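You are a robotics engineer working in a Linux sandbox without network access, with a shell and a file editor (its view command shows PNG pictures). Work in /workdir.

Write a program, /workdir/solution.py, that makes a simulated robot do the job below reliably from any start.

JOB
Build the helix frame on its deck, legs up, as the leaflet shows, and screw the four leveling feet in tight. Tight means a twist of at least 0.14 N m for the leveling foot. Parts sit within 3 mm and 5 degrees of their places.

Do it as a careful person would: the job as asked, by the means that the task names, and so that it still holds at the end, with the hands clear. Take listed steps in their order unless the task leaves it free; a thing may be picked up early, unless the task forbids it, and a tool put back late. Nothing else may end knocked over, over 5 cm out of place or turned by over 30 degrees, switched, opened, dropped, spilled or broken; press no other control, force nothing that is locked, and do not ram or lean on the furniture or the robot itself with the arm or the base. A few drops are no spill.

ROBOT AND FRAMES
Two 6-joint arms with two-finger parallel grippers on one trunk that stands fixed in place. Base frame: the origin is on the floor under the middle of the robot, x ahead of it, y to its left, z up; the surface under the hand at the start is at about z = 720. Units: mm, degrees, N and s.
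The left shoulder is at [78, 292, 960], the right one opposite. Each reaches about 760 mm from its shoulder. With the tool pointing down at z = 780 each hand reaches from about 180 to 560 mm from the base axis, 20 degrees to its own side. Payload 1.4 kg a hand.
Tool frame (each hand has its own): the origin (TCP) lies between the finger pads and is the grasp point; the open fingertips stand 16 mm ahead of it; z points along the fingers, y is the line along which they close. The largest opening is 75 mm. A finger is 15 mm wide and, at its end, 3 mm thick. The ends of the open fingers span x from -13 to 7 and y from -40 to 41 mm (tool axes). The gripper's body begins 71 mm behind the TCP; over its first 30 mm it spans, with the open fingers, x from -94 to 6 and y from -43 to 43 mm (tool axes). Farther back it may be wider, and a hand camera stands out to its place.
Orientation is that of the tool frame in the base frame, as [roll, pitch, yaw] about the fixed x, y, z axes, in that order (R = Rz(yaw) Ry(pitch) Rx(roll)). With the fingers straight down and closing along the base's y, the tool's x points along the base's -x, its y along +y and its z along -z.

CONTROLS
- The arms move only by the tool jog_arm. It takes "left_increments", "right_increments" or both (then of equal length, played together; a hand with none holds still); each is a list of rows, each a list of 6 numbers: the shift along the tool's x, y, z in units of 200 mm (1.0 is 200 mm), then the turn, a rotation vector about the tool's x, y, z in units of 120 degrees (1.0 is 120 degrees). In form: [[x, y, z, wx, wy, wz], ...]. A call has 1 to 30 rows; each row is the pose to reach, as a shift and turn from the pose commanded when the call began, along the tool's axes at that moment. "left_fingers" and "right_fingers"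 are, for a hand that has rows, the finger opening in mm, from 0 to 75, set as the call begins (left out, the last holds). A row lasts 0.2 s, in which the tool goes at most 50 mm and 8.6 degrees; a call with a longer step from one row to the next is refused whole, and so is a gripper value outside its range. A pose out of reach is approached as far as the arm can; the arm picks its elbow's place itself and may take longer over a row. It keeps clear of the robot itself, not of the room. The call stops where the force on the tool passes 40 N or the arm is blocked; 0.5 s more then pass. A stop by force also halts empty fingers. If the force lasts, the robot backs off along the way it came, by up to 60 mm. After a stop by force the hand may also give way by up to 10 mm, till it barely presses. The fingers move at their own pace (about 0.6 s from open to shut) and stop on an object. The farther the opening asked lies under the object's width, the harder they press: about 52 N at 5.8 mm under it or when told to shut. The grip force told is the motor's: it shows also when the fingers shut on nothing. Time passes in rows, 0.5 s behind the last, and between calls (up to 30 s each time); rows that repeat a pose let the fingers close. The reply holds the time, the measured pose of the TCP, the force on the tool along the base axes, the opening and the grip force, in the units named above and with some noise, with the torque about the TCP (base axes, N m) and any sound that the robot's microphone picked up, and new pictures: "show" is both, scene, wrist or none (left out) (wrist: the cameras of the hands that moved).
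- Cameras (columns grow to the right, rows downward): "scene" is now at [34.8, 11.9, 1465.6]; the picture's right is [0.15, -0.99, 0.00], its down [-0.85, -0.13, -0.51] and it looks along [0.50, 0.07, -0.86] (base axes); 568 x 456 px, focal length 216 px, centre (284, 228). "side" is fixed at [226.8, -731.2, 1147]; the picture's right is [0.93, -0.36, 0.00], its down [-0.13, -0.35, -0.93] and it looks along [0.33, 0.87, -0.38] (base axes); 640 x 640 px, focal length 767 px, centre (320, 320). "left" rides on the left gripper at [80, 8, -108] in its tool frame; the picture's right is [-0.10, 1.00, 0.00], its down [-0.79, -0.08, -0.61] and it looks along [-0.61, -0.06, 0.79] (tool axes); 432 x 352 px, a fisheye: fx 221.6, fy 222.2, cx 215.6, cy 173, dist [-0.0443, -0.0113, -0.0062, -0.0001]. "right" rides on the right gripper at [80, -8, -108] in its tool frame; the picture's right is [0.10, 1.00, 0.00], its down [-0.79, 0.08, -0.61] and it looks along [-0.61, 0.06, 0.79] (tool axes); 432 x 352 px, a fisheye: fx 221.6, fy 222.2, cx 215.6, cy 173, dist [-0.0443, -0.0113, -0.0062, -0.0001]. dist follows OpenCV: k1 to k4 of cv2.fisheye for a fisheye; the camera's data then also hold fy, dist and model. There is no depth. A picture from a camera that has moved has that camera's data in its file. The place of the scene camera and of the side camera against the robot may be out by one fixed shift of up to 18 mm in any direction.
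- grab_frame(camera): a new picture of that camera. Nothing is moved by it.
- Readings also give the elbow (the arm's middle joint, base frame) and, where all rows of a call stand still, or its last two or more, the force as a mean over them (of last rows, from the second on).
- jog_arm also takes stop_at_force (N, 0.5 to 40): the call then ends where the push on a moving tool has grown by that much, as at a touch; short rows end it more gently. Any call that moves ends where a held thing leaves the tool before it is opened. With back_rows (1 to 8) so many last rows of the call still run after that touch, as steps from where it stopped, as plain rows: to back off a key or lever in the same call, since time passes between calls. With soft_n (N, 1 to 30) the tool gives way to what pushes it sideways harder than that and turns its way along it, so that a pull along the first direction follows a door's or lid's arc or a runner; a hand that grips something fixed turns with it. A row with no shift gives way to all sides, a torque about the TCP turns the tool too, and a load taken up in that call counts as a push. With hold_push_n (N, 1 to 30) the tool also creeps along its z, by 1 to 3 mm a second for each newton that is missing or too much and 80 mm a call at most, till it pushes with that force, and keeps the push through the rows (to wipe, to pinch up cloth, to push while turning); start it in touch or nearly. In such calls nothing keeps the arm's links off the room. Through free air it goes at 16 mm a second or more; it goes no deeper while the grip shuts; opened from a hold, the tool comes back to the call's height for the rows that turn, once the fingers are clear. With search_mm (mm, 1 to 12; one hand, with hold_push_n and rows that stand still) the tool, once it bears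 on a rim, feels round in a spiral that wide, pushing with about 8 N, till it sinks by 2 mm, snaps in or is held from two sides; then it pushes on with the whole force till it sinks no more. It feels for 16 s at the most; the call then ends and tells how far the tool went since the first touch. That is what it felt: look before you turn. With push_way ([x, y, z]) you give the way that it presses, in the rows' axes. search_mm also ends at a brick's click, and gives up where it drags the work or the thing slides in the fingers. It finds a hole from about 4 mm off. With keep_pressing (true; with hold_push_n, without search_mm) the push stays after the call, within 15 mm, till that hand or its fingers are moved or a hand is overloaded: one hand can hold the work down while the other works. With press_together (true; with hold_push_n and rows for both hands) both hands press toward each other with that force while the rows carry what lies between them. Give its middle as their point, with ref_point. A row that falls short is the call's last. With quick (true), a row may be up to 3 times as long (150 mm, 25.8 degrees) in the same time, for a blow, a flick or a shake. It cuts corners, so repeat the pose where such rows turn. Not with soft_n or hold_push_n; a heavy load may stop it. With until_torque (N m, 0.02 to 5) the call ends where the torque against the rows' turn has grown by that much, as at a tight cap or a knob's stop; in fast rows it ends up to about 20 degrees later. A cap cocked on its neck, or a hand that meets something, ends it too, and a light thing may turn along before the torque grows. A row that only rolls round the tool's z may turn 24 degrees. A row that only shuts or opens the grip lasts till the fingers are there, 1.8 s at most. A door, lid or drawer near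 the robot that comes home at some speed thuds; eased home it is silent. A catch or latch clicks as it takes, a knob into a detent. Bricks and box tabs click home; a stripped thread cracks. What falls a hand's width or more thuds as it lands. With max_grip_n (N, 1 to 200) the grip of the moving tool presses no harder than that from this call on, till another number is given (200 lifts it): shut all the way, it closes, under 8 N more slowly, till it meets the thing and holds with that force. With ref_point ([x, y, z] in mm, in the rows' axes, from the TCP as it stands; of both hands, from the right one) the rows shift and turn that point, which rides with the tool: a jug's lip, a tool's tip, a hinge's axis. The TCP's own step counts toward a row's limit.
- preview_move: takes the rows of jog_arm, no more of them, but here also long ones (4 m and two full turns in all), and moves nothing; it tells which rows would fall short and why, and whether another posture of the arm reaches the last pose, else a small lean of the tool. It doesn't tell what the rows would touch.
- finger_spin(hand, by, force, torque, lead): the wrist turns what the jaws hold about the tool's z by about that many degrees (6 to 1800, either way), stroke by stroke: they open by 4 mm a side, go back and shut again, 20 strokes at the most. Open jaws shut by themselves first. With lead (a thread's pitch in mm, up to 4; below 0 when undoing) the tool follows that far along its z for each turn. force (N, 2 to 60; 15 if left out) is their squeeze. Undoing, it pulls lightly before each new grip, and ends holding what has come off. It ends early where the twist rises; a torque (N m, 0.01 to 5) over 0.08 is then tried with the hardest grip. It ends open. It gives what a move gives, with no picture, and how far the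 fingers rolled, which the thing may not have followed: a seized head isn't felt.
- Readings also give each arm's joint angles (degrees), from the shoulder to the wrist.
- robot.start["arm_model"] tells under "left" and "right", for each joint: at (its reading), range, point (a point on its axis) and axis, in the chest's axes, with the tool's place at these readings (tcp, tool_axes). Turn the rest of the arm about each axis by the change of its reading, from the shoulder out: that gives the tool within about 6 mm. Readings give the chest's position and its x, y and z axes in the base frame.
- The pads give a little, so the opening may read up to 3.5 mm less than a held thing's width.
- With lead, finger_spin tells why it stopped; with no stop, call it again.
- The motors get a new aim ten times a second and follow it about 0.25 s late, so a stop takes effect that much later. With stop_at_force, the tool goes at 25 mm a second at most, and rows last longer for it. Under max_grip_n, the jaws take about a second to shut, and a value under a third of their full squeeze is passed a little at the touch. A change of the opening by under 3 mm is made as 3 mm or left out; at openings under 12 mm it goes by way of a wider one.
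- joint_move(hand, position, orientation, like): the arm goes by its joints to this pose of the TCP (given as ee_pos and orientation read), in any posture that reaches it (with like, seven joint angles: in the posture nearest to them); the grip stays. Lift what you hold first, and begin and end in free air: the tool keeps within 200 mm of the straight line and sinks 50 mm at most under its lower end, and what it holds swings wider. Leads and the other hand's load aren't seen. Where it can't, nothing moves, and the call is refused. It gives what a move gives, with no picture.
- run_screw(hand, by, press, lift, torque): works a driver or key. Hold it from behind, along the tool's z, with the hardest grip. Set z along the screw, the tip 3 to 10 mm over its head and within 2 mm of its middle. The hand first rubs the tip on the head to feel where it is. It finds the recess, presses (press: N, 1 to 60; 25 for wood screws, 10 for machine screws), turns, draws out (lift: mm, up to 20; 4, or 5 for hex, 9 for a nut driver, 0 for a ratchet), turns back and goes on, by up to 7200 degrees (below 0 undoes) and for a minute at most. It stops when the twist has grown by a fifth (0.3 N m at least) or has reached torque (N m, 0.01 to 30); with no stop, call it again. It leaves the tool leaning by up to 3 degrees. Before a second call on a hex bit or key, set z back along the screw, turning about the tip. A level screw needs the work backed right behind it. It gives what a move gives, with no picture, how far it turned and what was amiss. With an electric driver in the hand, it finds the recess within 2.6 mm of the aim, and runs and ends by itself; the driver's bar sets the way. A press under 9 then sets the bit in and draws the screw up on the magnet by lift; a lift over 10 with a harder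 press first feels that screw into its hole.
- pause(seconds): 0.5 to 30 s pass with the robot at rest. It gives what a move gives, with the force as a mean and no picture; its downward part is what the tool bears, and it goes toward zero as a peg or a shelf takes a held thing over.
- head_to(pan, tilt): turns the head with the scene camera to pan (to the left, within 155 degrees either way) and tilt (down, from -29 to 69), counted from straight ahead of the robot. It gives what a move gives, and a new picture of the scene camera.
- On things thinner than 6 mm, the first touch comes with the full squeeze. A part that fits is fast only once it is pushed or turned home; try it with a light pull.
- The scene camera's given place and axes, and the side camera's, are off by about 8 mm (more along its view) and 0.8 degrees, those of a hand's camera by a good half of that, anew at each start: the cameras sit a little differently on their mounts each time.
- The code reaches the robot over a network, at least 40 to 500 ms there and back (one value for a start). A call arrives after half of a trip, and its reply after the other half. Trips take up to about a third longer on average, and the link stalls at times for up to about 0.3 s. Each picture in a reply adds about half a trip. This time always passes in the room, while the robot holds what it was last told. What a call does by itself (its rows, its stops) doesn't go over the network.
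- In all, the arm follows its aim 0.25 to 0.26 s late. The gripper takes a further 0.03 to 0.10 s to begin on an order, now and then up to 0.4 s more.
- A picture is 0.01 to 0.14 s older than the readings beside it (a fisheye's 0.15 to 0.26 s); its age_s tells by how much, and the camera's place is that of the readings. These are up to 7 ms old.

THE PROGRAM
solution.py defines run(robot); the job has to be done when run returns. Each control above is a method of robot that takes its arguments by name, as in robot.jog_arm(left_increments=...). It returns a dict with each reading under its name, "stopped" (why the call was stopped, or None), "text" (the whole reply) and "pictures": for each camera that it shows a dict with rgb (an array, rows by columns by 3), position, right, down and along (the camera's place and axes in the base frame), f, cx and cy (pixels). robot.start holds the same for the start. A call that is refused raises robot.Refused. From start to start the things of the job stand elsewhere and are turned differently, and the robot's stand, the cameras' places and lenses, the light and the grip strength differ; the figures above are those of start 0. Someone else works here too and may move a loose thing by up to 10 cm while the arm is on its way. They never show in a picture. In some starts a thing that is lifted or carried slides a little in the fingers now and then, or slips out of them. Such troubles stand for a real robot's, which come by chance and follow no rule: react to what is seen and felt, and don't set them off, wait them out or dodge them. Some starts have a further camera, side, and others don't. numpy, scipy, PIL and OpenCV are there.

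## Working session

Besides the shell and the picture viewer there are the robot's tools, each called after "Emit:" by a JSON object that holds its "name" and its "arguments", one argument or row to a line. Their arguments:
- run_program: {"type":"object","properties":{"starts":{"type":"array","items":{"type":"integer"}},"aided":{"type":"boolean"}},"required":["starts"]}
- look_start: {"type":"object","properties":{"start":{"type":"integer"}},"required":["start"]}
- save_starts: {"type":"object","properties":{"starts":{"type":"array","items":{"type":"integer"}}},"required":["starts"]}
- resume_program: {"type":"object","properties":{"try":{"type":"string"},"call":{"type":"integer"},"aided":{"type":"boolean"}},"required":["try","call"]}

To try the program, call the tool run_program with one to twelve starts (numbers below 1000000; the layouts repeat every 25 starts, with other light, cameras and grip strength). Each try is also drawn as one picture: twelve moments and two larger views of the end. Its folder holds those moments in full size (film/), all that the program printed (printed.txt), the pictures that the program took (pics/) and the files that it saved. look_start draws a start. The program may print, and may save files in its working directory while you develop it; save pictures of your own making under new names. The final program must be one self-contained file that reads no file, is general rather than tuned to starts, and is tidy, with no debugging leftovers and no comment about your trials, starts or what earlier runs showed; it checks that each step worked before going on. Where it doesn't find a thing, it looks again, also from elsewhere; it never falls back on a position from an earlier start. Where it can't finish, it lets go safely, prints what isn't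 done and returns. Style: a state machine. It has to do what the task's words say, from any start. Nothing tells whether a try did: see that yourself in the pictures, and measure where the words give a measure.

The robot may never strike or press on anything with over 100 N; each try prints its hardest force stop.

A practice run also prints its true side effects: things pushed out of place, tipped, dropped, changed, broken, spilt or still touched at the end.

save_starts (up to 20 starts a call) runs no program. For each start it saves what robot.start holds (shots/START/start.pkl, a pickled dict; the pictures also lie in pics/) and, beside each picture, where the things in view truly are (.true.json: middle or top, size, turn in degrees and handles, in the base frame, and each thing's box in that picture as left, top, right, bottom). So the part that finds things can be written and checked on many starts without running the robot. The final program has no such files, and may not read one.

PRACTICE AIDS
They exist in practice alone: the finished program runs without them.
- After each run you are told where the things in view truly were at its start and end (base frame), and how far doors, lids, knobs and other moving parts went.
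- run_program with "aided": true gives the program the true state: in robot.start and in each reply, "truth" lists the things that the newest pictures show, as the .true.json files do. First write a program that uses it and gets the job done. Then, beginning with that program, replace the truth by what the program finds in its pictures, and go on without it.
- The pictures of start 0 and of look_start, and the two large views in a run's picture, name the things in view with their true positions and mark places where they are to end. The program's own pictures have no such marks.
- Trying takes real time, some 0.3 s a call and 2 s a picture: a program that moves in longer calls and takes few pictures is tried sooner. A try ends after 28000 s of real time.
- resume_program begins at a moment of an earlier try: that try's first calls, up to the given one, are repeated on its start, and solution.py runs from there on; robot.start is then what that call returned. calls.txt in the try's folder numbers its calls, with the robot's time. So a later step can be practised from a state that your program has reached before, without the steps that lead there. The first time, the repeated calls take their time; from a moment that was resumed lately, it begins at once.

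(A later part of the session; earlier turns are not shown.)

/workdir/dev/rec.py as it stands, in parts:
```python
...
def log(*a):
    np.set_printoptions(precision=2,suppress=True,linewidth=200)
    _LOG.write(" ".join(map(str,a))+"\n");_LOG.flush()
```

```bash
cd /workdir/dev; cat src/63_feet.py; cat exp21.py; for s in 4 8; do echo == $s; grep -E "PRINT|  ! |DROP|EXC" ../runs/018_start$s/log.txt | cut -c1-130; done
```

```text
# ---------------------------------------------------------------- finding the feet

PAD_RADIUS = 11.2  # the raised disc on a foot's head
RIM_HIGH, RIM_LOW = 5.0, -5.0  # where the head's knurled wall ends
STABLE_TILTS = np.array([0, 48, 94, 180])  # on its stud, on stud and rim, on its rim, on its head
POSSIBLE, LIKELY, SURE = 0.55, 0.74, 0.86  # scores of a part that is sought
RIM = np.arange(28) * 2 * math.pi / 28


def lengthen(vectors):
    return vectors / (np.linalg.norm(vectors, axis=-1, keepdims=True) + 1e-9)


def spokes(axes, sight):
    """Unit vectors all round each axis, the first one square to the line of sight."""
    side = lengthen(np.cross(axes, sight + 1e-3))
    return np.cos(RIM)[:, None] * side[:, None] + np.sin(RIM)[:, None] * np.cross(axes, side)[:, None]


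def darkness(rgb):
    """High on dark grey, low on wood even in shadow; shadows add a constant."""
    red, blue = np.log(rgb[..., 0] + 6), np.log(rgb[..., 2] + 6)
    return -(red + 0.7 * (red - blue))


class Patch:
    """What a view shows round one point, as by a plain camera that looks straight at it."""

    CELL, HALF = 0.7, 70

    def __init__(self, view, point):
        self.point, self.range = point, norm(point - view.pose[:3, 3])
        self.axes = aligned(view.pose, unit(point - view.pose[:3, 3]))[:3, :3]
        steps = np.arange(-self.HALF, self.HALF + 1) * self.CELL
        pixels = view.pixels(point + steps[None, :, None] * self.axes[:, 0] + steps[:, None, None] * self.axes[:, 1])
        rgb, clear = view.sample(pixels), view.clear(pixels, view.open)
        self.dark = np.where(clear, darkness(rgb), np.nan)
        self.shine = np.where(clear, np.log(rgb[..., 2] + 6), np.nan)
        self.seen = clear[self.HALF - 22:self.HALF + 23, self.HALF - 22:self.HALF + 23].mean()
        self.step = max(1.0, 1.1 * self.range / view.focal[0])

    def at(self, image, points):
        xy = points[..., :2] * (self.range / self.CELL / (self.range + points[..., 2:])) + self.HALF + 0.5
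        cell = np.clip(xy, 0, 2 * self.HALF).astype(np.int32)
        return image[cell[..., 1], cell[..., 0]]

    def contrast(self, image, points, outward, most):
        outward = lengthen(outward * (1, 1, 0)) * self.step
        return np.nan_to_num(np.clip((self.at(image, points - outward) - self.at(image, points + outward)) / most, -0.4, 1))

    def score(self, centres, axes):
        """How well feet with these middles of the head and axes (stud to pad) match the picture."""
        centres, axes = (centres - self.point) @ self.axes, axes @ self.axes
        sight = lengthen(centres + (0, 0, self.range))
        facing = -(axes * sight).sum(1)
        round_ = spokes(axes, sight)
        toward = -(round_ * sight[:, None]).sum(2)
        end = np.where(toward * facing[:, None] > 0, -1, 1)
        rim = centres[:, None] + HEAD_RADIUS * round_ + np.where(end > 0, RIM_HIGH, RIM_LOW)[..., None] * axes[:, None]
        out = round_ * abs(facing)[:, None, None] + (end * abs(toward))[..., None] * axes[:, None] / (abs(facing) + 1e-3).clip(0.8)[:, None, None]
        flanks = round_[:, [0, 0, 14, 14]]
        sides = centres[:, None] + HEAD_RADIUS * flanks + np.array([2, -4, 2, -4])[:, None] * axes[:, None]
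        total = 0.85 * self.contrast(self.dark, rim, out, 0.4).mean(1) + 0.15 * self.contrast(self.dark, sides, flanks, 0.4).mean(1)
        pad = centres[:, None] + PAD_RADIUS * round_ + HEAD / 2 * axes[:, None]
        total += 0.4 * self.contrast(self.shine, pad, round_, 0.35).mean(1) * np.clip(facing * 3, 0, 1)
        depths = np.array([3.0, 6.5, 10.0])
        stud = centres[:, None] - (HEAD / 2 + depths)[:, None] * axes[:, None]
        shown = (facing[:, None] < 0) | (depths * np.sqrt(1 - facing[:, None] ** 2) > 14 * facing[:, None])
        beside = [self.at(self.shine, stud + sign * 7 * round_[:, :1]) for sign in (1, -1)]
        gleam = np.nan_to_num(np.clip((self.at(self.shine, stud) - np.maximum(*beside) - 0.1) / 0.5, -0.3, 1))
        return total + 0.45 * (gleam * shown).mean(1)


def resting(relief):
    """Sets feet of given places and axes down on what lies under them, and favours stable tilts."""
    rings = [(HEAD / 2, PAD_RADIUS), (RIM_HIGH, HEAD_RADIUS), (RIM_LOW - 1, HEAD_RADIUS), (-HEAD / 2 - STUD, STUD_RADIUS)]

    def rest(centres, axes):
        round_ = spokes(axes, EX)[:, ::2]
        gaps = np.array([relief.above(centres[:, None] + z * axes[:, None] + r * round_, -2).min(1) for z, r in rings])
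        in_hole = (axes[:, 2] > 0.98) & (relief.above(centres * (1, 1, 0)) < -TABLE - 20)
        tilts = np.degrees(np.arccos(axes[:, 2].clip(-1, 1)))
        stable = np.exp(-((tilts[:, None] - STABLE_TILTS) / 6) ** 2).max(1)
        return centres - np.where(in_hole, gaps[2], gaps.min(0))[:, None] * EZ, 0.1 * stable
    return rest


def fit_foot(views, centre, axes, spread, swing, adjust):
    """The likeliest pose of a foot near centre with an axis near one of axes, and its score.

    spread is a matrix that turns unit noise into errors of place, swing the error of the axis.
    """
    patches = [patch for patch in (Patch(view, centre) for view in views) if patch.seen > 0.3]
    if not patches:
        return None, 0.0
    rng = np.random.default_rng(0)
    centres, axes = np.tile(centre, (2400, 1)), np.resize(axes, (2400, 3))
    for scale, kept in ((1.0, 100), (0.4, 60), (0.25, 30), (0.15, 15), (0.08, 1)):
        noise = rng.normal(size=(2, len(axes), 3)) * scale * (np.arange(len(axes)) % 12 > 0)[:, None]
        centres, axes = centres + noise[0] @ spread.T, lengthen(axes + noise[1] @ swing.T)
        centres, favour = adjust(centres, axes)
        scores = sum(patch.score(centres, axes) for patch in patches) / sum(patch.seen for patch in patches)
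        best = np.argsort(-scores - favour)[:kept]
        centres, axes = np.repeat(centres[best], 12, 0), np.repeat(axes[best], 12, 0)
    return aligned(shift(*centres[0]), axes[0]), scores[best[0]]


def any_axes():
    """Axes that a foot at rest may have."""
    tilts = np.radians([*np.repeat(STABLE_TILTS, (2, 3, 3, 2)), 20, 70, 125, 155])
    return np.array([(math.sin(t) * math.cos(y), math.sin(t) * math.sin(y), math.cos(t)) for y in RIM for t in tilts])


def fit_lying_foot(views, relief, centre, spreads):
    """Fits a foot at rest, anew from the best place so far for each spread. Few views count for less than many."""
    views = [view for view in views if view.clear(view.pixels(centre), view.open) and relief.shows(view.pose[:3, 3], centre)]
    views = sorted(views, key=lambda view: norm(view.pose[:3, 3] - centre))[:4]
    best = shift(*centre), 0.0
    for spread in spreads:
        found = fit_foot(views, best[0][:3, 3], any_axes(), np.diag([spread, spread, 0]), 0.13 * np.eye(3), resting(relief))
        best = max(best, found, key=lambda entry: entry[1])
    return best[0], best[1] * len(views) / (len(views) + 0.4)


def fit_known_foot(views, pose, spread, swing):
    """Fits a foot close to a pose. A single view tells little of the distance, so that is then left nearly as it is."""
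    sight = unit(pose[:3, 3] - views[0].pose[:3, 3])
    spread = spread * (np.eye(3) - 0.7 * np.outer(sight, sight) * (len(views) == 1))

    def near(centres, axes):
        off = ((centres - pose[:3, 3]) @ np.linalg.inv(spread)) ** 2
        return centres, -0.012 * (off.sum(1) + ((axes - pose[:3, 2]) ** 2).sum(1) / math.radians(swing) ** 2)

    return fit_foot(views, pose[:3, 3], pose[:3, 2], spread, math.radians(swing) * np.eye(3), near)


def find_feet(views, relief, centre, radius):
    """Poses and scores, best first, of what may be feet at the dark spots of about their size round a point."""
    total, weight = np.zeros(GRID.shape[:2]), np.zeros(GRID.shape[:2])
    for view in views:
        pixels = view.pixels(np.dstack([GRID, np.full(GRID.shape[:2], TABLE + 16)]))
        dark, clear = darkness(view.sample(pixels)), view.clear(pixels, view.open)
        clear &= np.linalg.norm(GRID - view.pose[:2, 3], axis=-1) < 1.5 * (view.pose[2, 3] - TABLE)
        blob = cv2.morphologyEx(dark, cv2.MORPH_TOPHAT, cv2.getStructuringElement(cv2.MORPH_ELLIPSE, (13, 13)))
        total += cv2.GaussianBlur(np.minimum(blob, 0.8), (0, 0), 2.2) * clear
        weight += clear
    score = total / (weight + 0.5) * (np.linalg.norm(GRID - centre[:2], axis=-1) < radius)
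    peaks = sorted(np.argwhere((score == ndimage.maximum_filter(score, 5)) & (score > 0.1)), key=lambda at: -score[tuple(at)])
    found = [fit_lying_foot(views, relief, np.r_[GRID[i, j], TABLE + 16], [5]) for i, j in peaks[:int(radius / 8)]]
    return sorted(found, key=lambda entry: -entry[1])
_LAY={(503, 50): 0, (538, -117): 1, (375, -62): 2, (549, -114): 3, (392, -58): 4, (546, 80): 5, (447, 3): 6, (519, -44): 7, (401, -109): 8, (469, -111): 9, (408, -117): 10, (472, -101): 11, (490, 0): 12, (461, -41): 13, (499, 12): 14, (529, -24): 15, (480, -8): 16, (510, -39): 17, (390, 50): 18, (478, -45): 19, (576, -106): 20, (387, -85): 21, (523, -149): 22, (461, 52): 23, (492, -150): 24}
# layout: kind, index of the part, share of the way, last kind to do
_PLAN={0:('long joist',0,.9,'long joist'),6:('long joist',1,.6,'long joist'),12:('long joist',2,.85,'long joist'),18:('cross joist',0,.9,'cross joist'),
       14:('cross joist',1,.3,'cross joist'),2:('cross joist',1,.8,'cross joist'),16:('leg',0,.9,'leg'),11:('long joist',0,.1,'long joist'),
       4:('leg',0,.3,'foot'),8:('leg',1,.7,'foot'),17:('leg',1,.05,'foot'),22:('foot',0,.8,'foot')}
def run(robot):
    J=Job(Recorder2(robot));W=J.world
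    c=[t for t in robot.start['truth'] if t['name']=='frame deck'][0]['centre']
    lay=_LAY[min(_LAY,key=lambda k:norm(np.subtract(k,c[:2])))];name,index,share,lastkind=_PLAN[lay];log('plan',lay,_PLAN[lay]);dropped=[]
    if lastkind=='foot':
        for k in('long joist','cross joist'):
            for i,p in enumerate(W.parts(k)): p.done,p.seat=True,i
        J.screw=J.tick
    elif name=='leg': pass
    ot=J.travel
    def travel(hand,goal,opening=None,show=False):
        p=W.held(hand)
        if p and not dropped and p.kind==name and sum(q.done for q in W.parts(name))==index and _sys._getframe(2).f_code.co_name=='bring':
            arm=J.arms[hand];dropped.append(1)
            stops=[arm.angles,*J.planner.way(hand,goal,arm.opening)[0]]
            path=np.vstack([np.linspace(a,b,2+int(abs(b-a).max()/4)) for a,b in zip(stops,stops[1:])]);k=max(1,int(share*len(path)))
            arm.play(list(path[:k]));arm.play(list(path[k:k+3])+[path[min(k+2,len(path)-1)]]*2,fingers=p.width+14);log(_n(),'DROP',_f(W.pose(p)[:3,3]));J.check_grip(hand)
        return ot(hand,goal,opening,show)
    J.travel=travel
    oc=J.choose
    def choose():
        if not W.free_seats(lastkind) or _n()>420 or lastkind==name!='foot' and dropped and all(not p.astray and not p.lost for p in W.parts(name)) and sum(q.done for q in W.parts(name))>index and not any(p.target is not None and not p.done for p in W.parts(name)): return J.finish
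        return oc()
    J.choose=choose
    J.run()
== 4
27 DROP [511.7 -261.1 897.0]
27 PRINT the leg has slipped out of the fingers
60 PRINT leg 3 is in place
84 PRINT leg 1 is in place
102 PRINT leg 2 is in place
121 PRINT leg 4 is in place
130 PRINT the other hand doesn't see the foot where it should be
135 PRINT the other hand doesn't see the foot where it should be
139   ! jog_arm None ['heard: thud, thud']
143 PRINT the foot is not where it was
164 PRINT the other hand doesn't see the foot where it should be
169 PRINT the other hand doesn't see the foot where it should be
185 PRINT the other hand doesn't see the foot where it should be
190 PRINT the other hand doesn't see the foot where it should be
207 PRINT the other hand doesn't see the foot where it should be
220 PRINT the foot has slid in the fingers
224 PRINT the foot has slid in the fingers
228 PRINT the foot has slid in the fingers
241 PRINT the foot didn't go home
247 PRINT not done: 4 x foot
== 8
37 PRINT leg 3 is in place
44   ! jog_arm None ['heard: thud']
44 DROP [434.5 -234.8 967.7]
44 PRINT the leg has slipped out of the fingers
100 PRINT leg 1 is in place
119 PRINT leg 2 is in place
138 PRINT leg 4 is in place
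147 PRINT the other hand doesn't see the foot where it should be
152 PRINT the other hand doesn't see the foot where it should be
169 PRINT the other hand doesn't see the foot where it should be
174 PRINT the other hand doesn't see the foot where it should be
178   ! jog_arm None ['heard: thud']
179   ! jog_arm None ['heard: thud']
182 PRINT the foot is not where it was
201 PRINT the other hand doesn't see the foot where it should be
239 PRINT the foot didn't go home
253 PRINT foot 4 is in place
260 PRINT the foot has slid in the fingers
283 PRINT the foot has slid in the fingers
304 PRINT the foot is not where it was
329 PRINT foot 2 is in place
338 PRINT the foot has slid in the fingers
352 PRINT foot 1 is in place
382 PRINT no foot can be taken
388 PRINT no foot can be taken
394 PRINT no foot can be taken
400 PRINT no foot can be taken
401 PRINT not done: 1 x foot
```

```bash
cd /workdir/dev; cat spy.py rec.py | cut -c1-260; cat rp.py pv.py pc.py tf.py devlib.py | cut -c1-260
```

```text
# dev only: logging wrappers
import sys as _sys, traceback as _tb
_J=[None]
def _n(): return getattr(_J[0].robot,'n',0)
def _f(a): return '['+' '.join(f'{v:.1f}' for v in np.ravel(a))+']'
_NAMES={'long joist':'long joist','cross joist':'cross joist','leg':'frame leg','foot':'leveling foot'}
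_MID={'long joist':-23.5,'cross joist':-20,'leg':-50,'foot':-6}
_TR={}
def _truth(part):
    """error of the estimate against the truth, relative to the deck"""
    tr=_TR.get('last');dk=_TR.get('deck')
    if not tr or not dk or part.kind not in _NAMES: return ''
    W=_J[0].world;D=planar(*dk['centre'][:2],720,dk['yaw']);E=W.frame('deck')
    if abs(wrap(yaw_of(D)-yaw_of(E)))>90: D=D@turn(z=180)
    P=D@inv(E)@W.pose(part);c=carry(P,(0,0,_MID[part.kind]))
    ts=[t for t in tr if t['name']==_NAMES[part.kind]]
    if not ts: return 'T none'
    t=min(ts,key=lambda t:norm(c-t['centre']))
    return f"T est-true {_f(c-t['centre'])} z{t['centre'][2]:.0f} tilt {t['tilt']}/{np.degrees(np.arccos(np.clip(P[2,2],-1,1))):.0f}"
class Recorder2(Recorder):
    def __getattr__(self,name):
        c=Recorder.__getattr__(self,name)
        def call(**k):
            r=c(**k)
            if r.get('truth') and r.get('pictures'):
                _TR['last']=r['truth']
                for t in r['truth']:
                    if t['name']=='frame deck': _TR['deck']=t
            for p in (r.get('pictures') or {}).values(): p['call']=self.n
            if 'clock' in r: _TR['clock']=r['clock']
            extra=[l for l in r.get('text','').split('\n') if l and not l.startswith(('left','right','clock','chest','head'))]
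            if name!='grab_frame' and (extra or r.get('stopped')): log(self.n,'  !',name,r.get('stopped'),str(extra)[:300])
            return r
        return call
def _wrap_state(name):
    o=getattr(Job,name)
    def f(self):
        r=self.route;x=''
        if name in('take','carry_on') and r: x=f'{r.part.kind} {r.hand} seat {r.seat} stop {r.stop} passed {r.passed} score {r.score:.1f}'+(f' grasp {r.grasp} w{KINDS[r.part.kind].widths[r.grasp]} {_f(KINDS[r.part.kind].grasps[r.grasp][:3,2:].T)} axis {_f(self
        log(_n(),f"== {name} t={_TR.get('clock',0):.0f} cpu={_tm.process_time():.0f} tries={self.tries}",x)
        try: return o(self)
        except Setback: raise
        except Exception as e:
            log(_n(),'EXC',_tb.format_exc());_TR['exc']=_TR.get('exc',0)+1;raise
    f.__name__=name;setattr(Job,name,f)
for _s in 'survey turn_head take_stock search study draw_deck choose take carry_on lay_down hand_over bring seat let_go screw tighten recover give_up finish'.split(): _wrap_state(_s)
_oo=World.measure;_oa=World.accept
_OBS=None if globals().get('OFFLINE') else open('obs.stream','wb')
_ov=World.view
def _view(self,reply,camera):
    v=_ov(self,reply,camera);v.call=reply['pictures'][camera].get('call',0);return v
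World.view=_view
def _measure(self,views,free=None,wide=False):
    if _OBS:
        _pk.dump(dict(n=_n(),mean=self.mean,cov=self.cov.astype(np.float32),angles=self.angles,openings=self.openings,wide=wide,items=[(i.kind,i.parent,i.pose,i.seat,i.lost) for i in self.items],astray=[i.astray for i in self.items],edge=_J[0].planner.edge,
            views=[(v.camera,v.call) for v in views],free={self.items.index(i):s for i,s in (free or {}).items()},scene=self.scene_camera),_OBS);_OBS.flush()
    f=_oo(self,views,free,wide);f.free=free;f.wide=wide;f.prev=_TR.get('prev');_TR['prev']=(_n(),[round(f.amount[i]) for i in free or {}]);return f
def _accept(self,f):
    views,free=f.views,f.free
    h=views[0].camera;b=inv(self.frame('deck'))@self.frame(h+' camera');old={i:i.pose for i in free or {}}
    _oa(self,f)
    log(_n(),'look',h[0],'+'*(len(views)-1),'W'*f.wide,'ok' if f.sound else 'UNSOUND','%.2f/%d'%f.support(view=0),'inn',_f(gap(b,inv(self.frame('deck'))@self.frame(h+' camera'))),
        *[f'| {i.kind} {f.share[i]:.2f}/{f.amount[i]:.0f} d{_f(gap(np.eye(4),inv(old[i])@i.pose))} {_truth(i)}' for i in free or {}],*([f'vs {_TR["prev"][1]}' if not f.wide else f'vs {f.prev[1]}'] if free and _TR['prev'][0]==_n() and (f.prev or [0])[0]==_n() o
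    return f
World.measure=_measure;World.accept=_accept
_om=Job.move
def _move(self,foot,pose):
    b=self.world.pose(foot);_om(self,foot,pose);log(_n(),'  moved',foot.kind,_f(gap(b,self.world.pose(foot))),_truth(foot))
Job.move=_move
_of=fit_known_foot
def fit_known_foot(*a):
    p,s=_of(*a);log('    fit_known',len(a[0]),a[2:],'%.2f'%s,'' if p is None else _f(p[:3,2:].T));return p,s
_off=find_feet
def find_feet(*a):
    r=_off(*a);log('    find_feet',len(a[0]),_f(a[2]),a[3],*['%.2f%s'%(s,_f(p[:3,3])) for p,s in r[:7]]);return r
_ofw=fit_wood
def fit_wood(*a):
    p,s,e=_ofw(*a);log('    fit_wood','%.2f %.0f'%(s,e),_f(gap(a[3],p)),_f(p[:3].T));return p,s,e
_oex=Job.examine
def _examine(self,part,pose):
    r=_oex(self,part,pose);log(_n(),'  examine',part.kind,r,_f(pose[:3,3]));return r
Job.examine=_examine
_omt=Planner.meeting
def _meeting(self,part,stop):
    T,g=_omt(self,part,stop);log(_n(),'  meeting',None if T is None else (_f(T[:3,2:].T),g,KINDS[part.kind].widths[g],_f((T@part.pose@KINDS[part.kind].grasps[g])[:3,2])));return T,g
Planner.meeting=_meeting
_omi=Job.misfit;_LM=[None]
def _misfit(self,part,seat):
    m=_omi(self,part,seat)
    if _LM[0]!=(_n(),_f(m)):
        _LM[0]=(_n(),_f(m));log(_n(),'  misfit',_f(m),'F',_f(self.arms[part.parent].reply[part.parent+'_contact_force']) if part.parent in HANDS else '')
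    return m
Job.misfit=_misfit
_oc=Job.clasp
def _clasp(self,hand,grasp):
    part=self.part;e=gap(self.world.pose(part)@KINDS[part.kind].grasps[grasp],self.arms[hand].tool);ok=_oc(self,hand,grasp);log(_n(),'  clasp',ok,self.arms[hand].opening,'err',_f(e));return ok
Job.clasp=_clasp
_ot=Arm.torque;_LT=[None]
def _torque(self,point):
    t=_ot(self,point)
    if _LT[0]!=_n(): _LT[0]=_n();log(_n(),'  torque %.2f'%t,int(_J[0].part.turned),'lag6 %.1f'%(self.aim-self.angles)[5],'F',_f(self.reply[self.hand+'_contact_force']),self.opening)
    return t
Arm.torque=_torque
_ost=Planner.stroke
def _stroke(self,foot):
    r=_ost(self,foot);log('  stroke',r[0],r[1],r[2][:1],r[2][-1:]);return r
Planner.stroke=_stroke
_op=Planner.pull
def _pull(self):
    r=_op(self);log('  pull',self.edge,_f(self.world.frame('deck')[:2,3]),'%.1f'%yaw_of(self.world.frame('deck')),_f(r));return r
Planner.pull=_pull
_print=print
def print(*a):
    log(_n(),'PRINT',*a);s=' '.join(map(str,a))
    if s.startswith(('not done','the frame')): _print(s[:90],_TR.get('said',0),_TR.get('exc',''))
    elif not s.endswith('in place'): _TR['said']=_TR.get('said',0)+1
_ol=locate
def locate(view,base,items):
    r=_ol(view,base,items);log('  locate',base,'%.2f'%r[1]);return r
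_oi=Job.__init__
def _init(self,robot): _J[0]=self;_oi(self,robot)
Job.__init__=_init
def run(robot):
    try: Job(Recorder2(robot) if not globals().get('OFFLINE') else robot).run()
    except Exception as e:
        if globals().get('OFFLINE'): raise
        log(_tb.format_exc());_print('CRASH',repr(e)[:150])
import pickle as _pk, time as _tm
class Recorder:
    """dev only: logs every call and reply"""
    def __init__(self, robot):
        self._r=robot; self.start=robot.start; self.Refused=robot.Refused; self.f=open('rec.pkl','wb'); self.n=0
        _pk.dump(('start',{},self.slim(robot.start)),self.f); self.f.flush()
    def slim(self,r):
        r=dict(r)
        if r.get('pictures'):
            r['pictures']={c:dict(p,rgb=cv2.imencode('.png',np.ascontiguousarray(p['rgb']))[1]) for c,p in r['pictures'].items()}
        return r
    def __getattr__(self,name):
        def call(**k):
            r=getattr(self._r,name)(**k); self.n+=1
            _pk.dump((name,k,self.slim(r)),self.f); self.f.flush(); return r
        return call
_LOG=open('log.txt','a') if not globals().get('OFFLINE') else None
def log(*a):
    np.set_printoptions(precision=2,suppress=True,linewidth=200)
    _LOG.write(" ".join(map(str,a))+"\n");_LOG.flush()
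"""replays a run with its own solution.py and stores the state before every observe in RUN/obs.pkl;
   load(run) gives (R, obs); state(R,o) rebuilds a World of the present source for one of them."""
from devlib import *
import copy
class Done(Exception): pass
class Fake:
    class Refused(Exception): pass
    def __init__(s,R): s.R=R;s.start=R[0][2];s.n=0
    def __getattr__(s,name):
        def call(**k):
            s.n+=1
            if s.n>=len(s.R) or s.R[s.n][0]!=name: raise Done(f'{s.n} {name}')
            return dict(s.R[s.n][2])
        return call
def rundir(run): return run if os.path.isdir(str(run)) else glob.glob(f'/workdir/runs/{run}')[0]
def make(run):
    d=rundir(run);R=records(d);g={'OFFLINE':True,'__name__':'sol'};exec(compile(open(d+'/solution.py').read(),'sol','exec'),g)
    g['log']=lambda *a:None;g['_print']=lambda *a:None;robot=Fake(R);obs=[];W=g['World'];oo=W.observe;ov=W.view
    def view(self,reply,camera):
        v=ov(self,reply,camera);v.call=next(i for i in range(robot.n,-1,-1) if camera in (R[i][2].get('pictures') or {}) and R[i][2]['pictures'][camera] is reply['pictures'][camera]);return v
    def observe(self,views,free=None,wide=False):
        obs.append(dict(n=robot.n,mean=self.mean.copy(),cov=self.cov.copy(),angles=dict(self.angles),openings=dict(self.openings),wide=wide,
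            items=[(i.kind,i.parent,i.pose.copy(),i.seat,i.lost) for i in self.items],views=[(v.camera,v.call) for v in views],
            free={self.items.index(i):s for i,s in (free or {}).items()},scene=self.scene_camera))
        return oo(self,views,free,wide)
    W.observe=observe;W.view=view
    try: g['run'](robot)
    except Done as e: print('replay ended',e)
    pickle.dump(obs,open(d+'/obs.pkl','wb'))
def load(run):
    d=rundir(run)
    if os.path.exists(d+'/obs.stream'):
        O=[];f=open(d+'/obs.stream','rb')
        while True:
            try: O.append(pickle.load(f));O[-1]['cov']=O[-1]['cov'].astype(float)
            except Exception: return records(d),O
    if not os.path.exists(d+'/obs.pkl'): make(run)
    return records(d),pickle.load(open(d+'/obs.pkl','rb'))
def state(R,o):
    W=World(R[0][2]);W.mean,W.cov,W.angles,W.openings,W.scene_camera=o['mean'].copy(),o['cov'].copy(),dict(o['angles']),dict(o['openings']),o['scene']
    for k,p,pose,seat,lost in o['items']:
        sh=DECK if k=='deck' else {'joist rack':JOIST_RACK,'leg rack':LEG_RACK}[p] if k=='rack' else KINDS[k].shape
        it=Item(k,sh,p,pose.copy(),lost);it.seat=seat;W.items.append(it)
    for it,a in zip(W.items,o.get('astray',[])):
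        if a: it.astray,it.shape=True,it.shape.astray
    return W,[W.view(R[c][2],cam) for cam,c in o['views']],{W.items[i]:s for i,s in o['free'].items()}
def redo(R,o):
    W,V,F=state(R,o);old=W.accept(W.measure(V,F,o['wide']));return W,old,F
load=functools.lru_cache(None)(load)
def show(pairs,sc=2,cols=3,crop=None):
    ims=[]
    for run,n in [(r,n) for r,ns in pairs for n in ns]:
        R,O=load(run)
        o=next(o for o in O if o['n']==n);W,V,F=state(R,o)
        keep={i:i.pose for i in F};fit=W.measure(V,F,o['wide'])
        for i,p in keep.items(): i.pose=p
        im=overlay(fit,0,sc)
        if crop and F:
            i=list(F)[0];c=(V[0].pixels(carry(W.pose(i),(0,0,-25 if i.kind=='leg' else 0)))*sc).astype(int);im=cv2.getRectSubPix(im,(crop,crop),(float(c[0]),float(c[1])))
        cv2.putText(im,str(n),(5,20),0,.7,(0,255,255),2);ims.append(im)
    sheet(ims,cols)
if __name__=='__main__':
    for r in sys.argv[1:]: make(r)
"""python3 pv.py RUN calls... [-s scale] [-c cols]: raw pictures of those calls"""
from devlib import *
a=sys.argv[1:];sc=1.;cols=4
if '-s' in a: i=a.index('-s');sc=float(a[i+1]);del a[i:i+2]
if '-c' in a: i=a.index('-c');cols=int(a[i+1]);del a[i:i+2]
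if os.path.exists('/tmp/a.png'): os.remove('/tmp/a.png')
ims=[]
for x in a:
    if 'start' in x: R=records('/workdir/runs/'+x);continue
    for c,p in R[int(x)][2]['pictures'].items():
        im=cv2.resize(p['rgb'][:,:,::-1],None,fx=sc,fy=sc,interpolation=cv2.INTER_CUBIC).copy();cv2.putText(im,x+c[0],(5,20),0,.7,(0,255,255),2);ims.append(im)
sheet(ims,cols)
"""python3 pc.py RUN:call[:cx,cy] ... [-w size] [-s scale] [-c cols] crops of raw pictures"""
from devlib import *
a=sys.argv[1:];o={'-w':140,'-s':3,'-c':4}
for k in o:
    if k in a: i=a.index(k);o[k]=float(a[i+1]);del a[i:i+2]
if os.path.exists('/tmp/a.png'): os.remove('/tmp/a.png')
ims=[];rec=functools.lru_cache(None)(records)
for x in a:
    r,n,*c=x.split(':');R=rec('/workdir/runs/'+(r if '_' in r else '016_start'+r))
    for cam,p in R[int(n)][2]['pictures'].items():
        cx,cy=map(float,c[0].split(',')) if c else (214,140)
        im=cv2.resize(cv2.getRectSubPix(np.ascontiguousarray(p['rgb'][:,:,::-1]),(int(o['-w']),)*2,(cx,cy)),None,fx=o['-s'],fy=o['-s'],interpolation=cv2.INTER_CUBIC);cv2.putText(im,x,(5,20),0,.7,(0,255,255),2);ims.append(im)
sheet(ims,int(o['-c']))
"""python3 tf.py RUN first last : true feet over calls"""
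from rp import *
R=records(rundir(sys.argv[1] if '_' in sys.argv[1] else '016_start'+sys.argv[1]));a,b=int(sys.argv[2]),int(sys.argv[3]);last=[]
name=sys.argv[4] if len(sys.argv)>4 else 'leveling foot'
known=[]
for n in range(a,min(b+1,len(R))):
    tr=R[n][2].get('truth')
    if not tr or not R[n][2].get('pictures'): continue
    for t in tr:
        if t['name']==name:
            k=(tuple(np.round(t['centre']).astype(int)),t['tilt'],round(t['yaw']))
            if not any(norm(np.subtract(k[0],q[0]))<2 and abs(k[1]-q[1])<3 for q in known): known.append(k);print(n,R[n][0],*[int(v) for v in k[0]],'tilt',k[1],'yaw',k[2])
import glob, json, pickle, os, sys
def source(skip=()):
    return '\n\n'.join(open(f).read() for f in sorted(glob.glob('/workdir/dev/src/*.py')) if os.path.basename(f)[:2] not in skip)
for _f in sorted(glob.glob('/workdir/dev/src/*.py')):
    exec(compile(open(_f).read(),_f,'exec'))
np.set_printoptions(precision=2,suppress=True,linewidth=170)
def loadpic(base):
    p=json.load(open(base+'.json')); p['rgb']=cv2.imread(base+'.png')[:,:,::-1].copy(); return p
def things(s):
    seen={}
    for f in sorted(glob.glob(f'/workdir/shots/{s}/pics/*.true.json')):
        for t in json.load(open(f))['things']: seen[(t['name'],tuple(t['centre']))]=t
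    return list(seen.values())
def overlay(fit,v=0,sc=2):
    view=fit.views[v]
    im=cv2.resize(view.rgb[:,:,::-1],None,fx=sc,fy=sc,interpolation=cv2.INTER_CUBIC).copy()
    scene=fit.layout(fit.x)
    for k,t in fit.traces:
        if k!=v: continue
        uv=view.project(carry(scene[v][t.index][1],t.points))
        for p,g in zip(uv,t.good):
            c=np.rint((p+0.5)*sc-0.5).astype(int)
            cv2.circle(im,(int(c[0]),int(c[1])),1,(0,200,0) if g else (255,0,255),-1)
    return im
def sheet(ims,cols,path='/tmp/a.png'):
    h=max(i.shape[0] for i in ims);w=max(i.shape[1] for i in ims)
    out=np.zeros((h*(-(-len(ims)//cols)),w*cols,3),np.uint8)
    for k,i in enumerate(ims): out[k//cols*h:k//cols*h+i.shape[0],k%cols*w:k%cols*w+i.shape[1]]=i
    cv2.imwrite(path,out)
def records(run):
    import glob
    d=run if os.path.isdir(str(run)) else glob.glob(f'/workdir/runs/{run}*')[0]
    out=[];f=open(d+'/rec.pkl','rb')
    while True:
        try: n,k,r=pickle.load(f)
        except Exception: break
        for p in (r.get('pictures') or {}).values(): p['rgb']=cv2.imdecode(p['rgb'],1)
        out.append((n,k,r))
    return out
```

```bash
cd /workdir/dev; awk '$1>=121 && $1<=145' ../runs/018_start4/log.txt | cut -c1-260; ls ../runs/018_start4 | head
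```

```text
121 look r +  ok 0.90/1170 inn [0.3 0.8 -2.5 -0.3 0.2 0.0] | leg 0.63/117 d[-1.1 0.2 0.1 0.1 0.0 0.1] T est-true [0.6 0.7 0.1] z779 tilt 0/0 vs [121]
121   misfit [1.1 -0.3 0.1] F 
121 == choose t=330 cpu=37 tries=0.5 
121 PRINT leg 4 is in place
121 == choose t=330 cpu=37 tries=0 
121 == take t=330 cpu=40 tries=0.25 foot right seat 1 stop 1 passed True score 3.3 grasp 1457 w8.0 [0.2 -0.1 1.0 -0.8 0.5 -27.4] axis [0.0 0.0 -1.0]
123 look r   ok 0.92/501 inn [1.1 -0.0 0.4 -0.1 -0.0 0.1]
123   moved foot [-0.8 1.1 0.4 0.0 0.3 0.0] T est-true [-3.6 0.2 0.4] z739 tilt 180/179
124 look r   ok 0.81/365 inn [0.5 -0.0 -0.0 0.1 0.1 -0.0]
125   clasp True 6.1 err [-0.2 -0.4 0.2 -0.0 0.4 -0.2]
126 == choose t=353 cpu=40 tries=0.25 
126 == carry_on t=353 cpu=41 tries=0.5 foot right seat 1 stop 1 passed True score 3.5
126 == hand_over t=353 cpu=41 tries=0.5 
126   meeting ('[-0.1 0.8 -0.6 412.6 -83.6 910.3]', np.int64(461), np.float64(30.0), '[0.3 -0.9 -0.3]')
129 look l   ok 0.73/289 inn [0.1 -0.8 1.0 -0.4 -0.3 -0.1] | leg 0.48/17 d[-0.0 -0.1 -0.0 -0.1 0.0 0.0] T est-true [-0.8 0.8 -0.0] z779 tilt 0/0
130 PRINT the other hand doesn't see the foot where it should be
130 == choose t=367 cpu=42 tries=1.5 
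130 == carry_on t=367 cpu=43 tries=1.75 foot right seat 1 stop 1 passed True score -8.0
130 == hand_over t=367 cpu=43 tries=1.75 
130   meeting ('[0.1 0.9 -0.3 451.5 65.3 883.3]', np.int64(656), np.float64(30.0), '[0.4 -0.8 -0.5]')
134 look l   ok 0.78/618 inn [0.0 -0.6 0.6 -0.3 0.3 0.1] | leg 0.74/19 d[-0.0 -0.1 -0.0 -0.0 0.0 -0.0] T est-true [-0.7 0.8 -0.0] z779 tilt 0/0
135 PRINT the other hand doesn't see the foot where it should be
135 == choose t=386 cpu=44 tries=2.75 
135 == carry_on t=386 cpu=45 tries=3.0 foot right seat 1 stop None passed False score -14.0
135 == lay_down t=386 cpu=45 tries=3.0 
137 look r   ok 0.66/102 inn [0.4 -0.2 0.6 -0.1 -0.1 0.0]
139   ! jog_arm None ['heard: thud, thud']
140 == choose t=406 cpu=45 tries=3.0 
140 == study t=406 cpu=45 tries=3.25 
141 look r  W ok 0.91/201 inn [0.1 -0.9 0.7 -0.1 -0.1 -0.1]
142 look r  W ok 0.97/143 inn [-0.1 0.0 -0.0 0.0 0.0 -0.0]
143 look r  W ok 0.73/350 inn [-0.1 0.5 -0.2 -0.1 -0.4 -0.0]
143   examine foot False [443.2 -578.8 738.3]
143 PRINT the foot is not where it was
143 == choose t=417 cpu=46 tries=4.25 
143 == search t=417 cpu=46 tries=4.5 
144 look r  W ok 0.96/347 inn [-0.2 -0.0 0.7 0.0 -0.1 -0.0]
145 look r  W ok 0.93/582 inn [0.5 0.2 0.5 -0.1 -0.5 0.1]
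calls.txt
film
film.png
log.txt
obs.stream
pics
printed.txt
rec.pkl
solution.py
```

```bash
cd /workdir/dev; cat > lg.sh <<'E'
# lg.sh RUN a b [width]
awk -v a=$2 -v b=$3 '/^[0-9]/{n=$1} n>=a && n<=b' /workdir/runs/$1/log.txt | cut -c1-${4:-200}
E
sh lg.sh 018_start4 126 135 | grep -v "== "; python3 pv.py 018_start4 128 129 130 133 134 137 -c 3
```

```text
126   meeting ('[-0.1 0.8 -0.6 412.6 -83.6 910.3]', np.int64(461), np.float64(30.0), '[0.3 -0.9 -0.3]')
129 look l   ok 0.73/289 inn [0.1 -0.8 1.0 -0.4 -0.3 -0.1] | leg 0.48/17 d[-0.0 -0.1 -0.0 -0.1 0.0 0.0] T est-true [-0.8 0.8 -0.0] z779 tilt 0/0
    fit_known 1 (1.0, 2.5) 0.00 
    fit_known 1 (4.0, 12.0) 0.00 
130 PRINT the other hand doesn't see the foot where it should be
130   meeting ('[0.1 0.9 -0.3 451.5 65.3 883.3]', np.int64(656), np.float64(30.0), '[0.4 -0.8 -0.5]')
134 look l   ok 0.78/618 inn [0.0 -0.6 0.6 -0.3 0.3 0.1] | leg 0.74/19 d[-0.0 -0.1 -0.0 -0.0 0.0 -0.0] T est-true [-0.7 0.8 -0.0] z779 tilt 0/0
    fit_known 1 (1.0, 2.5) 0.00 
    fit_known 1 (4.0, 12.0) 0.00 
135 PRINT the other hand doesn't see the foot where it should be
```

View /tmp/a.png

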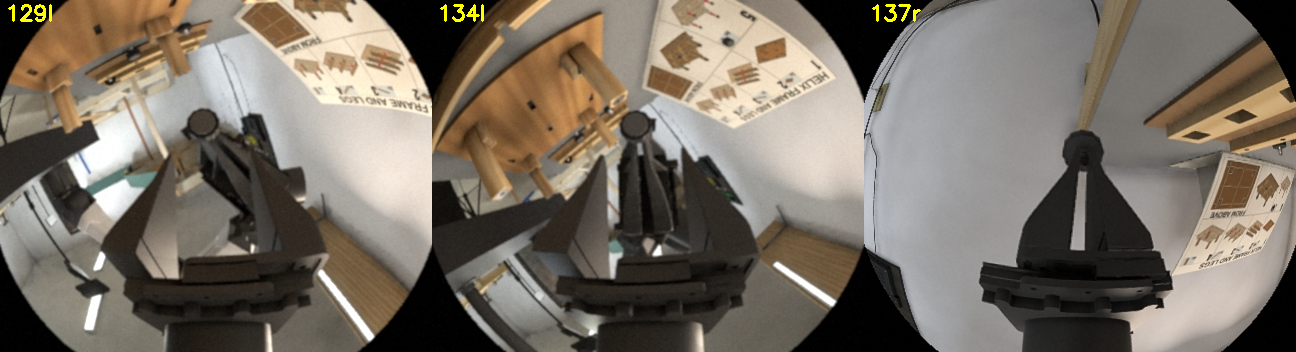

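```bash
cd /workdir/dev; cat src/50_world.py; cat src/55_survey.py
```

```text
# ---------------------------------------------------------------- what is known about the scene

HANDS = ("left", "right")
BASES = ("deck", "joist rack", "leg rack")
SAG = np.array([0, 0.08, 0.05, 0.7, 0.3, 0.3])  # degrees that each joint yields per N m, unseen by its motor
TRUNK = (130, 840)  # front and top of the robot's own plate, from which the arms keep their distance
PLAY = np.array([0.9, 0.9, 0.9, 0.25, 0.25, 0.25])  # error of the tool's pose that is new at each place
DOUBTS = {
    **{(hand, key): sigma for hand in HANDS for key, sigma in (
        ("zero", [1.0, 1.2, 1.2, 2.4, 1.8, 1.8]), ("sag", [0, 0.08, 0.15, 0.3, 0.3, 0.3]), ("base", [10, 6, 4]),
        ("mount", [4, 4, 4.5, 0.3, 0.3, 0.3]), ("play", PLAY))},
    "scene": [8, 8, 8, 0.6, 0.6, 0.6],
    **{base: [0, 0, 0] for base in BASES},
}


def other(hand):
    return HANDS[hand == "left"]


class Item:
    """A shape with its pose in a parent frame: the deck, a rack or a hand."""

    def __init__(self, kind, shape, parent, pose, lost=False):
        self.kind, self.shape, self.parent, self.pose = kind, shape, parent, pose
        self.seat = self.target = None  # the seat on the deck that it stands in, and the one that it is meant for
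        self.like = np.eye(4)  # which of its like turns it has in the seat
        self.width = 0.0  # the opening at which the fingers took it
        self.turned = 0.0  # how far it has been screwed in
        self.shunned = 0.0  # for each grasp, how much speaks against trying it again
        self.failures = collections.Counter()  # how often, in this grasp, it failed to be seated or handed over
        self.searches = 0  # how often it has been searched for since it got lost
        self.sure, self.done, self.lost, self.astray = True, False, lost, lost


class World:
    """A Kalman filter over the arms' errors, the cameras' mounts and the places of deck and racks."""

    def __init__(self, start):
        ends = np.cumsum([len(sigma) for sigma in DOUBTS.values()])
        self.slots = {key: slice(end - len(sigma), end) for (key, sigma), end in zip(DOUBTS.items(), ends)}
        self.mean = np.zeros(ends[-1])
        self.cov = np.diag(np.concatenate(list(DOUBTS.values())) ** 2)
        self.chains = {hand: Chain(start["arm_model"][hand], np.array(start["chest position"])) for hand in HANDS}
        self.angles, self.openings, self.items, self.stops = {}, {}, [], 0
        self.read(start)
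        self.mounts = {hand: inv(self.chains[hand].pose(self.angles[hand])) @ View(start["pictures"][hand]).given
                       for hand in HANDS}
        self.scene_camera = View(start["pictures"]["scene"]).given

    def read(self, reply):
        self.stops += bool(reply.get("stopped"))
        for hand in HANDS:
            angles = self.chains[hand].sharpen(np.array(reply[hand + "_joint angles"])[JOINTS],
                                               rigid(from_euler(reply[hand + "_orientation"]), reply[hand + "_ee_pos"]))
            kept = math.exp(-norm(angles - self.angles.get(hand, angles)) / 15)
            at = self.slots[hand, "play"]
            self.mean[at] *= kept
            self.cov[at] *= kept
            self.cov[:, at] *= kept
            self.cov[at, at] += np.diag(PLAY ** 2 * (1.03 - kept ** 2))
            self.angles[hand], self.openings[hand] = angles, reply[hand + "_opening"]

    def place(self, base, pose, sigma=(10, 10, 2)):
        at = self.slots[base]
        self.mean[at] = pose[0, 3], pose[1, 3], yaw_of(pose)
        self.cov[at] = self.cov[:, at] = 0
        self.loosen(base, sigma)

    def loosen(self, base, sigma):
        self.cov[self.slots[base], self.slots[base]] += np.diag(np.square(sigma, dtype=float))

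    def _bent(self, hand, angles, state):
        sag = (SAG + state[self.slots[hand, "sag"]]) * self.chains[hand].weight(angles)
        return state[self.slots[hand, "zero"]] + sag

    def _offset(self, hand, state):
        return state[self.slots[hand, "play"]] + np.r_[state[self.slots[hand, "base"]], 0, 0, 0]

    def tool(self, hand, angles=None, state=None):
        """The true pose of the tool at these readings."""
        angles = self.angles[hand] if angles is None else angles
        state = self.mean if state is None else state
        return nudge(self.chains[hand].pose(angles + self._bent(hand, angles, state)), self._offset(hand, state))

    def tools(self, hand, path):
        """Nearly the true poses of the tool along a path of readings."""
        bent = np.linspace(*(self._bent(hand, angles, self.mean) for angles in path[[0, -1]]), len(path))
        return shift(*self._offset(hand, self.mean)[:3]) @ self.chains[hand].poses(path + bent)

    def joints(self, hand):
        return self.chains[hand].links(self.angles[hand])[1] + self.mean[self.slots[hand, "base"]]

    def held(self, hand):
        return next((item for item in self.items if item.parent == hand), None)

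    def parts(self, name):
        return [item for item in self.items if item.kind == name]

    def free_seats(self, name):
        parts = self.parts(name)
        return [seat for seat in range(len(parts)) if not any(part.done and part.seat == seat for part in parts)]

    def _solved(self, hand, poses):
        offset, poses = self._offset(hand, self.mean), np.array(poses)
        poses[..., :3, :3] = rot(-offset[3:]) @ poses[..., :3, :3]
        poses[..., :3, 3] -= offset[:3]
        return self.chains[hand].solve(poses)

    def readings(self, hand, pose):
        """The joint readings at which the tool truly has this pose."""
        angles = self._solved(hand, pose)[0]
        return angles - self._bent(hand, angles, self.mean)

    def room(self, hand, poses):
        """How easily the arm reaches each of these poses (below 0: not at all)."""
        angles, spare = self._solved(hand, poses)
        angles = angles - self.mean[self.slots[hand, "zero"]]
        hull = carry_all(np.asarray(poses), HAND_CORNERS)[..., ::2] - self.mean[self.slots[hand, "base"]][::2]
        off_trunk = np.linalg.norm(np.maximum(hull - TRUNK, 0), axis=-1).min(-1)
        chain = self.chains[hand]
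        return np.min([chain.room(angles, spare), angles[..., 2] - chain.crook - 12, off_trunk - 44], 0)

    def spare(self, hand, poses):
        """The length of arm that is left to stretch at each of these poses."""
        return self._solved(hand, poses)[1]

    def balls(self, hand, poses):
        """Middles and radii of balls that cover the forearm, the hand and what it holds, at each of these tool poses."""
        held = self.held(hand)
        finger = FINGER_BALLS + (0, (held.width if held else 75) / 2, 0, 0)
        load = [(*point, 10) for point in carry(held.pose, held.shape.skin[::4])] if held else []
        balls = np.vstack([HAND_BALLS, finger, finger * (1, -1, 1, 1), *load])
        bones = self.chains[hand].bones(self._solved(hand, poses)[0]) + self.mean[self.slots[hand, "base"]]
        middles = np.concatenate([LIMB_BALLS @ bones, carry_all(poses, balls[:, :3])], -2)
        return middles, np.r_[[LIMB_RADIUS] * len(LIMB_BALLS), balls[:, 3]]

    def gaps(self, hand, poses, rivals):
        """The gap between each ball of this arm and each of the other, whose tool is at rivals."""
        (own, radii), (others, other_radii) = self.balls(hand, poses), self.balls(other(hand), rivals)
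        return np.linalg.norm(own[..., None, :] - others[..., None, :, :], axis=-1) - radii[:, None] - other_radii

    def frame(self, name, state=None):
        state = self.mean if state is None else state
        if name in HANDS:
            return self.tool(name, state=state)
        if name in BASES:
            x, y, yaw = state[self.slots[name]]
            return planar(x, y, TABLE, yaw)
        if name == "scene camera":
            return nudge(self.scene_camera, state[self.slots["scene"]])
        if name == "table":
            return shift(z=TABLE)
        hand = name.split()[0]
        return self.tool(hand, state=state) @ nudge(self.mounts[hand], state[self.slots[hand, "mount"]])

    def pose(self, item):
        return self.frame(item.parent) @ item.pose

    def attach(self, item, parent):
        item.pose, item.parent = inv(self.frame(parent)) @ self.pose(item), parent

    def view(self, reply, camera):
        view = View(reply["pictures"][camera])
        view.camera = camera
        if camera == "scene":
            self.scene_camera = view.given
        view.pose = self.frame(camera + " camera")
        for hand in HANDS:
            if hand == camera:
                mask_hand(view, self.tool(hand), self.openings[hand])
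            else:
                mask_arm(view, self.joints(hand), self.tool(hand), self.openings[hand])
        return view

    def _sensitivity(self, names):
        """How the named frames shift and turn with the state."""
        blocks = []
        for name in names:
            block, pose, owner = np.zeros((6, len(self.mean))), self.frame(name), name.replace(" camera", "")
            for key, at in self.slots.items():
                if owner in (key, key[0]):
                    for i in range(at.start, at.stop):
                        state = self.mean.copy()
                        state[i] += 0.01
                        block[:, i] = gap(pose, self.frame(name, state)) / 0.01
            blocks.append(block)
        return np.vstack(blocks)

    def _cast(self, view, free):
        """The items that matter in a view, each with the shape to trace and the weight of its edges."""
        cast = []
        for item in self.items:
            points = carry(self.pose(item), item.shape.skin)
            if item in free or not item.lost and view.clear(view.pixels(points), view.inside).any():
                near = view.camera == "scene" or np.linalg.norm(points - view.pose[:3, 3], axis=1).min() < 330
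                weight = 1.0 if item in free or item.parent == "deck" else 0.5 * near * (item.parent in BASES)
                shape = item.shape if item.parent in BASES else item.shape.whole
                cast.append((item, shape, weight * (len(shape.points) > 0)))
        if view.camera in HANDS and not self.held(view.camera) and self.openings[view.camera] > 15:
            cast += [(Item("finger", finger, view.camera, shift(y=side * self.openings[view.camera] / 2)), finger, 0.3)
                     for side, finger in FINGERS.items()]
        return cast

    def measure(self, views, free=None, wide=False):
        """Fits all that the views show. free maps items to how far their own poses may be off.

        Returns the fit, with the share and the amount of each item's edges that were found.
        """
        free = free or {}
        casts = [self._cast(view, free) for view in views]
        names = sorted({view.camera + " camera" for view in views} | {role[0].parent for cast in casts for role in cast})
        poses = [self.frame(name) for name in names]
        link = self._sensitivity(names)
        variance, modes = np.linalg.eigh(link @ self.cov @ link.T)
        modes, variance = modes[:, variance > 1e-5], variance[variance > 1e-5]
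        count, root = len(variance), modes * np.sqrt(variance)

        def own_pose(item, x):
            if item not in free:
                return item.pose
            at = count + 6 * list(free).index(item)
            return item.pose @ twist(x[at:at + 6] * np.asarray(free[item]))

        def layout(x):
            frames = dict(zip(names, map(nudge, poses, (root @ x[:count]).reshape(-1, 6))))
            eyes = [inv(frames[view.camera + " camera"]) for view in views]
            return [[(shape, eye @ frames[item.parent] @ own_pose(item, x), weight) for item, shape, weight in cast]
                    for eye, cast in zip(eyes, casts)]

        fit = Fit(views, layout, np.ones(count + 6 * len(free)))
        if wide or fit.refine().support(view=0)[0] < 0.72:
            fit.x[:] = 0
            fit.search(1.3, 30 if wide else 16)
        share, amount = fit.support(view=0)
        fit.sound = share > 0.55 and amount > 60
        fit.share, fit.amount = {}, {}
        for item in self.items:
            traces = [t for v, t in fit.traces if casts[v][t.index][0] is item]
            fit.amount[item] = sum((t.trust * t.good).sum() for t in traces)
            fit.share[item] = fit.amount[item] / (sum(t.trust.sum() for t in traces) + 1e-6)
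        fit.gain = self.cov @ link.T @ modes / np.sqrt(variance)
        fit.poses = {item: own_pose(item, fit.x) for item in free if fit.share[item] > 0.4}
        return fit

    def accept(self, fit):
        """Takes a fit into the estimate if it is sound."""
        if fit.sound:
            count = fit.gain.shape[1]
            self.mean += fit.gain @ fit.x[:count]
            self.cov += fit.gain @ (np.linalg.inv(fit.normal)[:count, :count] - np.eye(count)) @ fit.gain.T
            for item, pose in fit.poses.items():
                item.pose = pose
            for view in fit.views:
                view.pose = self.frame(view.camera + " camera")
            for base in BASES:
                self.loosen(base, (0.3, 0.3, 0.06))
        return fit
# ---------------------------------------------------------------- finding things in the scene picture

CELL = 4.0
GRID = np.stack(np.meshgrid(np.arange(120, 900, CELL), np.arange(-720, 720, CELL), indexing="ij"), -1)
OUTLINES = {"deck": (330, 270), "joist rack": (340, 250), "leg rack": (280, 200)}


def top_view(view, z):
    """The picture as from straight above the level z, with grey things made grey."""
    pixels = view.pixels(np.dstack([GRID, np.full(GRID.shape[:2], z)]))
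    image = view.sample(pixels) + 1.0
    middle = image[(abs(GRID[..., 0] - 620) < 270) & (abs(GRID[..., 1]) < 420)]
    middle = middle[middle.sum(1) > 0.6 * np.median(middle.sum(1))]
    warmth = middle[:, 0] / middle[:, 2]
    return image / np.median(middle[warmth < np.percentile(warmth, 45)], axis=0), view.clear(pixels)


def woodiness(image):
    return np.clip(((image[..., 0] - image[..., 2]) / image.sum(2) - 0.05) / 0.07, 0, 1).astype(np.float32)


def rectangles(wood, size, count):
    """The poses at which a rectangle of this size best covers wood and little of what is round it."""
    offsets = np.stack(np.meshgrid(*[np.arange(-58, 59) * CELL] * 2, indexing="ij"), -1)
    yaws, scores = np.arange(-90, 90, 5), []
    for yaw in yaws:
        outside = (abs(offsets @ rot((0, 0, yaw))[:2, :2]) - np.array(size) / 2).max(2)
        inner, ring = outside < 0, (outside >= 0) & (outside < 14)
        kernel = (inner / inner.sum() - 0.7 * ring / ring.sum()).astype(np.float32)
        scores.append(cv2.filter2D(wood, -1, kernel, borderType=cv2.BORDER_CONSTANT))
    scores, found = np.array(scores), []
    for _ in range(count):
        k, i, j = np.unravel_index(scores.argmax(), scores.shape)
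        found.append(planar(*GRID[i, j], TABLE, yaws[k]))
        scores[np.ix_(abs(wrap(yaws - yaws[k], 180)) < 25, abs(GRID[:, 0, 0] - GRID[i, j, 0]) < 35,
                      abs(GRID[0, :, 1] - GRID[i, j, 1]) < 35)] = -1
    return found


def locate(view, base, items):
    """The pose of the deck or a rack that carries these items, and how well it fits."""
    image, _ = top_view(view, TABLE + 12)
    eye, best = inv(view.pose), (0.0, None)
    for guess in rectangles(woodiness(image), OUTLINES[base], 9):
        for start in (guess, guess @ turn(z=180))[:1 if base == "deck" else 2]:
            def place(x):
                return start @ planar(x[0], x[1], x[2], x[3])

            def layout(x):
                return [[(item.shape, eye @ place(x) @ item.pose, 1.0) for item in items]]

            fit = Fit([view], layout, [14, 14, 4, 3]).search(reach=14, seeds=2, draws=600)
            share, amount = fit.support()
            inner = [t.good.mean() for _, t in fit.traces if len(t.good) > 20]
            score = min(share, np.mean(inner or [0])) * min(1.0, amount / 60)
            if score > best[0]:
                best = score, place(fit.x)
    return best[1], best[0]


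def table_edge(view, deck):
    """How far ahead of the robot the table begins, in front of the deck."""
    image, clear = top_view(view, TABLE)
    corners = carry(deck, [(x, y, 0) for x in (-165, 165) for y in (-135, 135)])
    near = int((corners[:, 0].min() - 14 - GRID[0, 0, 0]) / CELL)
    columns = abs(GRID[0, :, 1] - deck[1, 3]) < 110
    strip = np.median(image[near::-1, columns], axis=1)
    level = np.median(strip[:3], axis=0)
    other = (abs(np.log(strip / level)).max(1) > 0.3) | ~clear[near::-1, columns].any(1)
    return GRID[near, 0, 0] - CELL * (other.argmax() if other.any() else near) + CELL / 2
```

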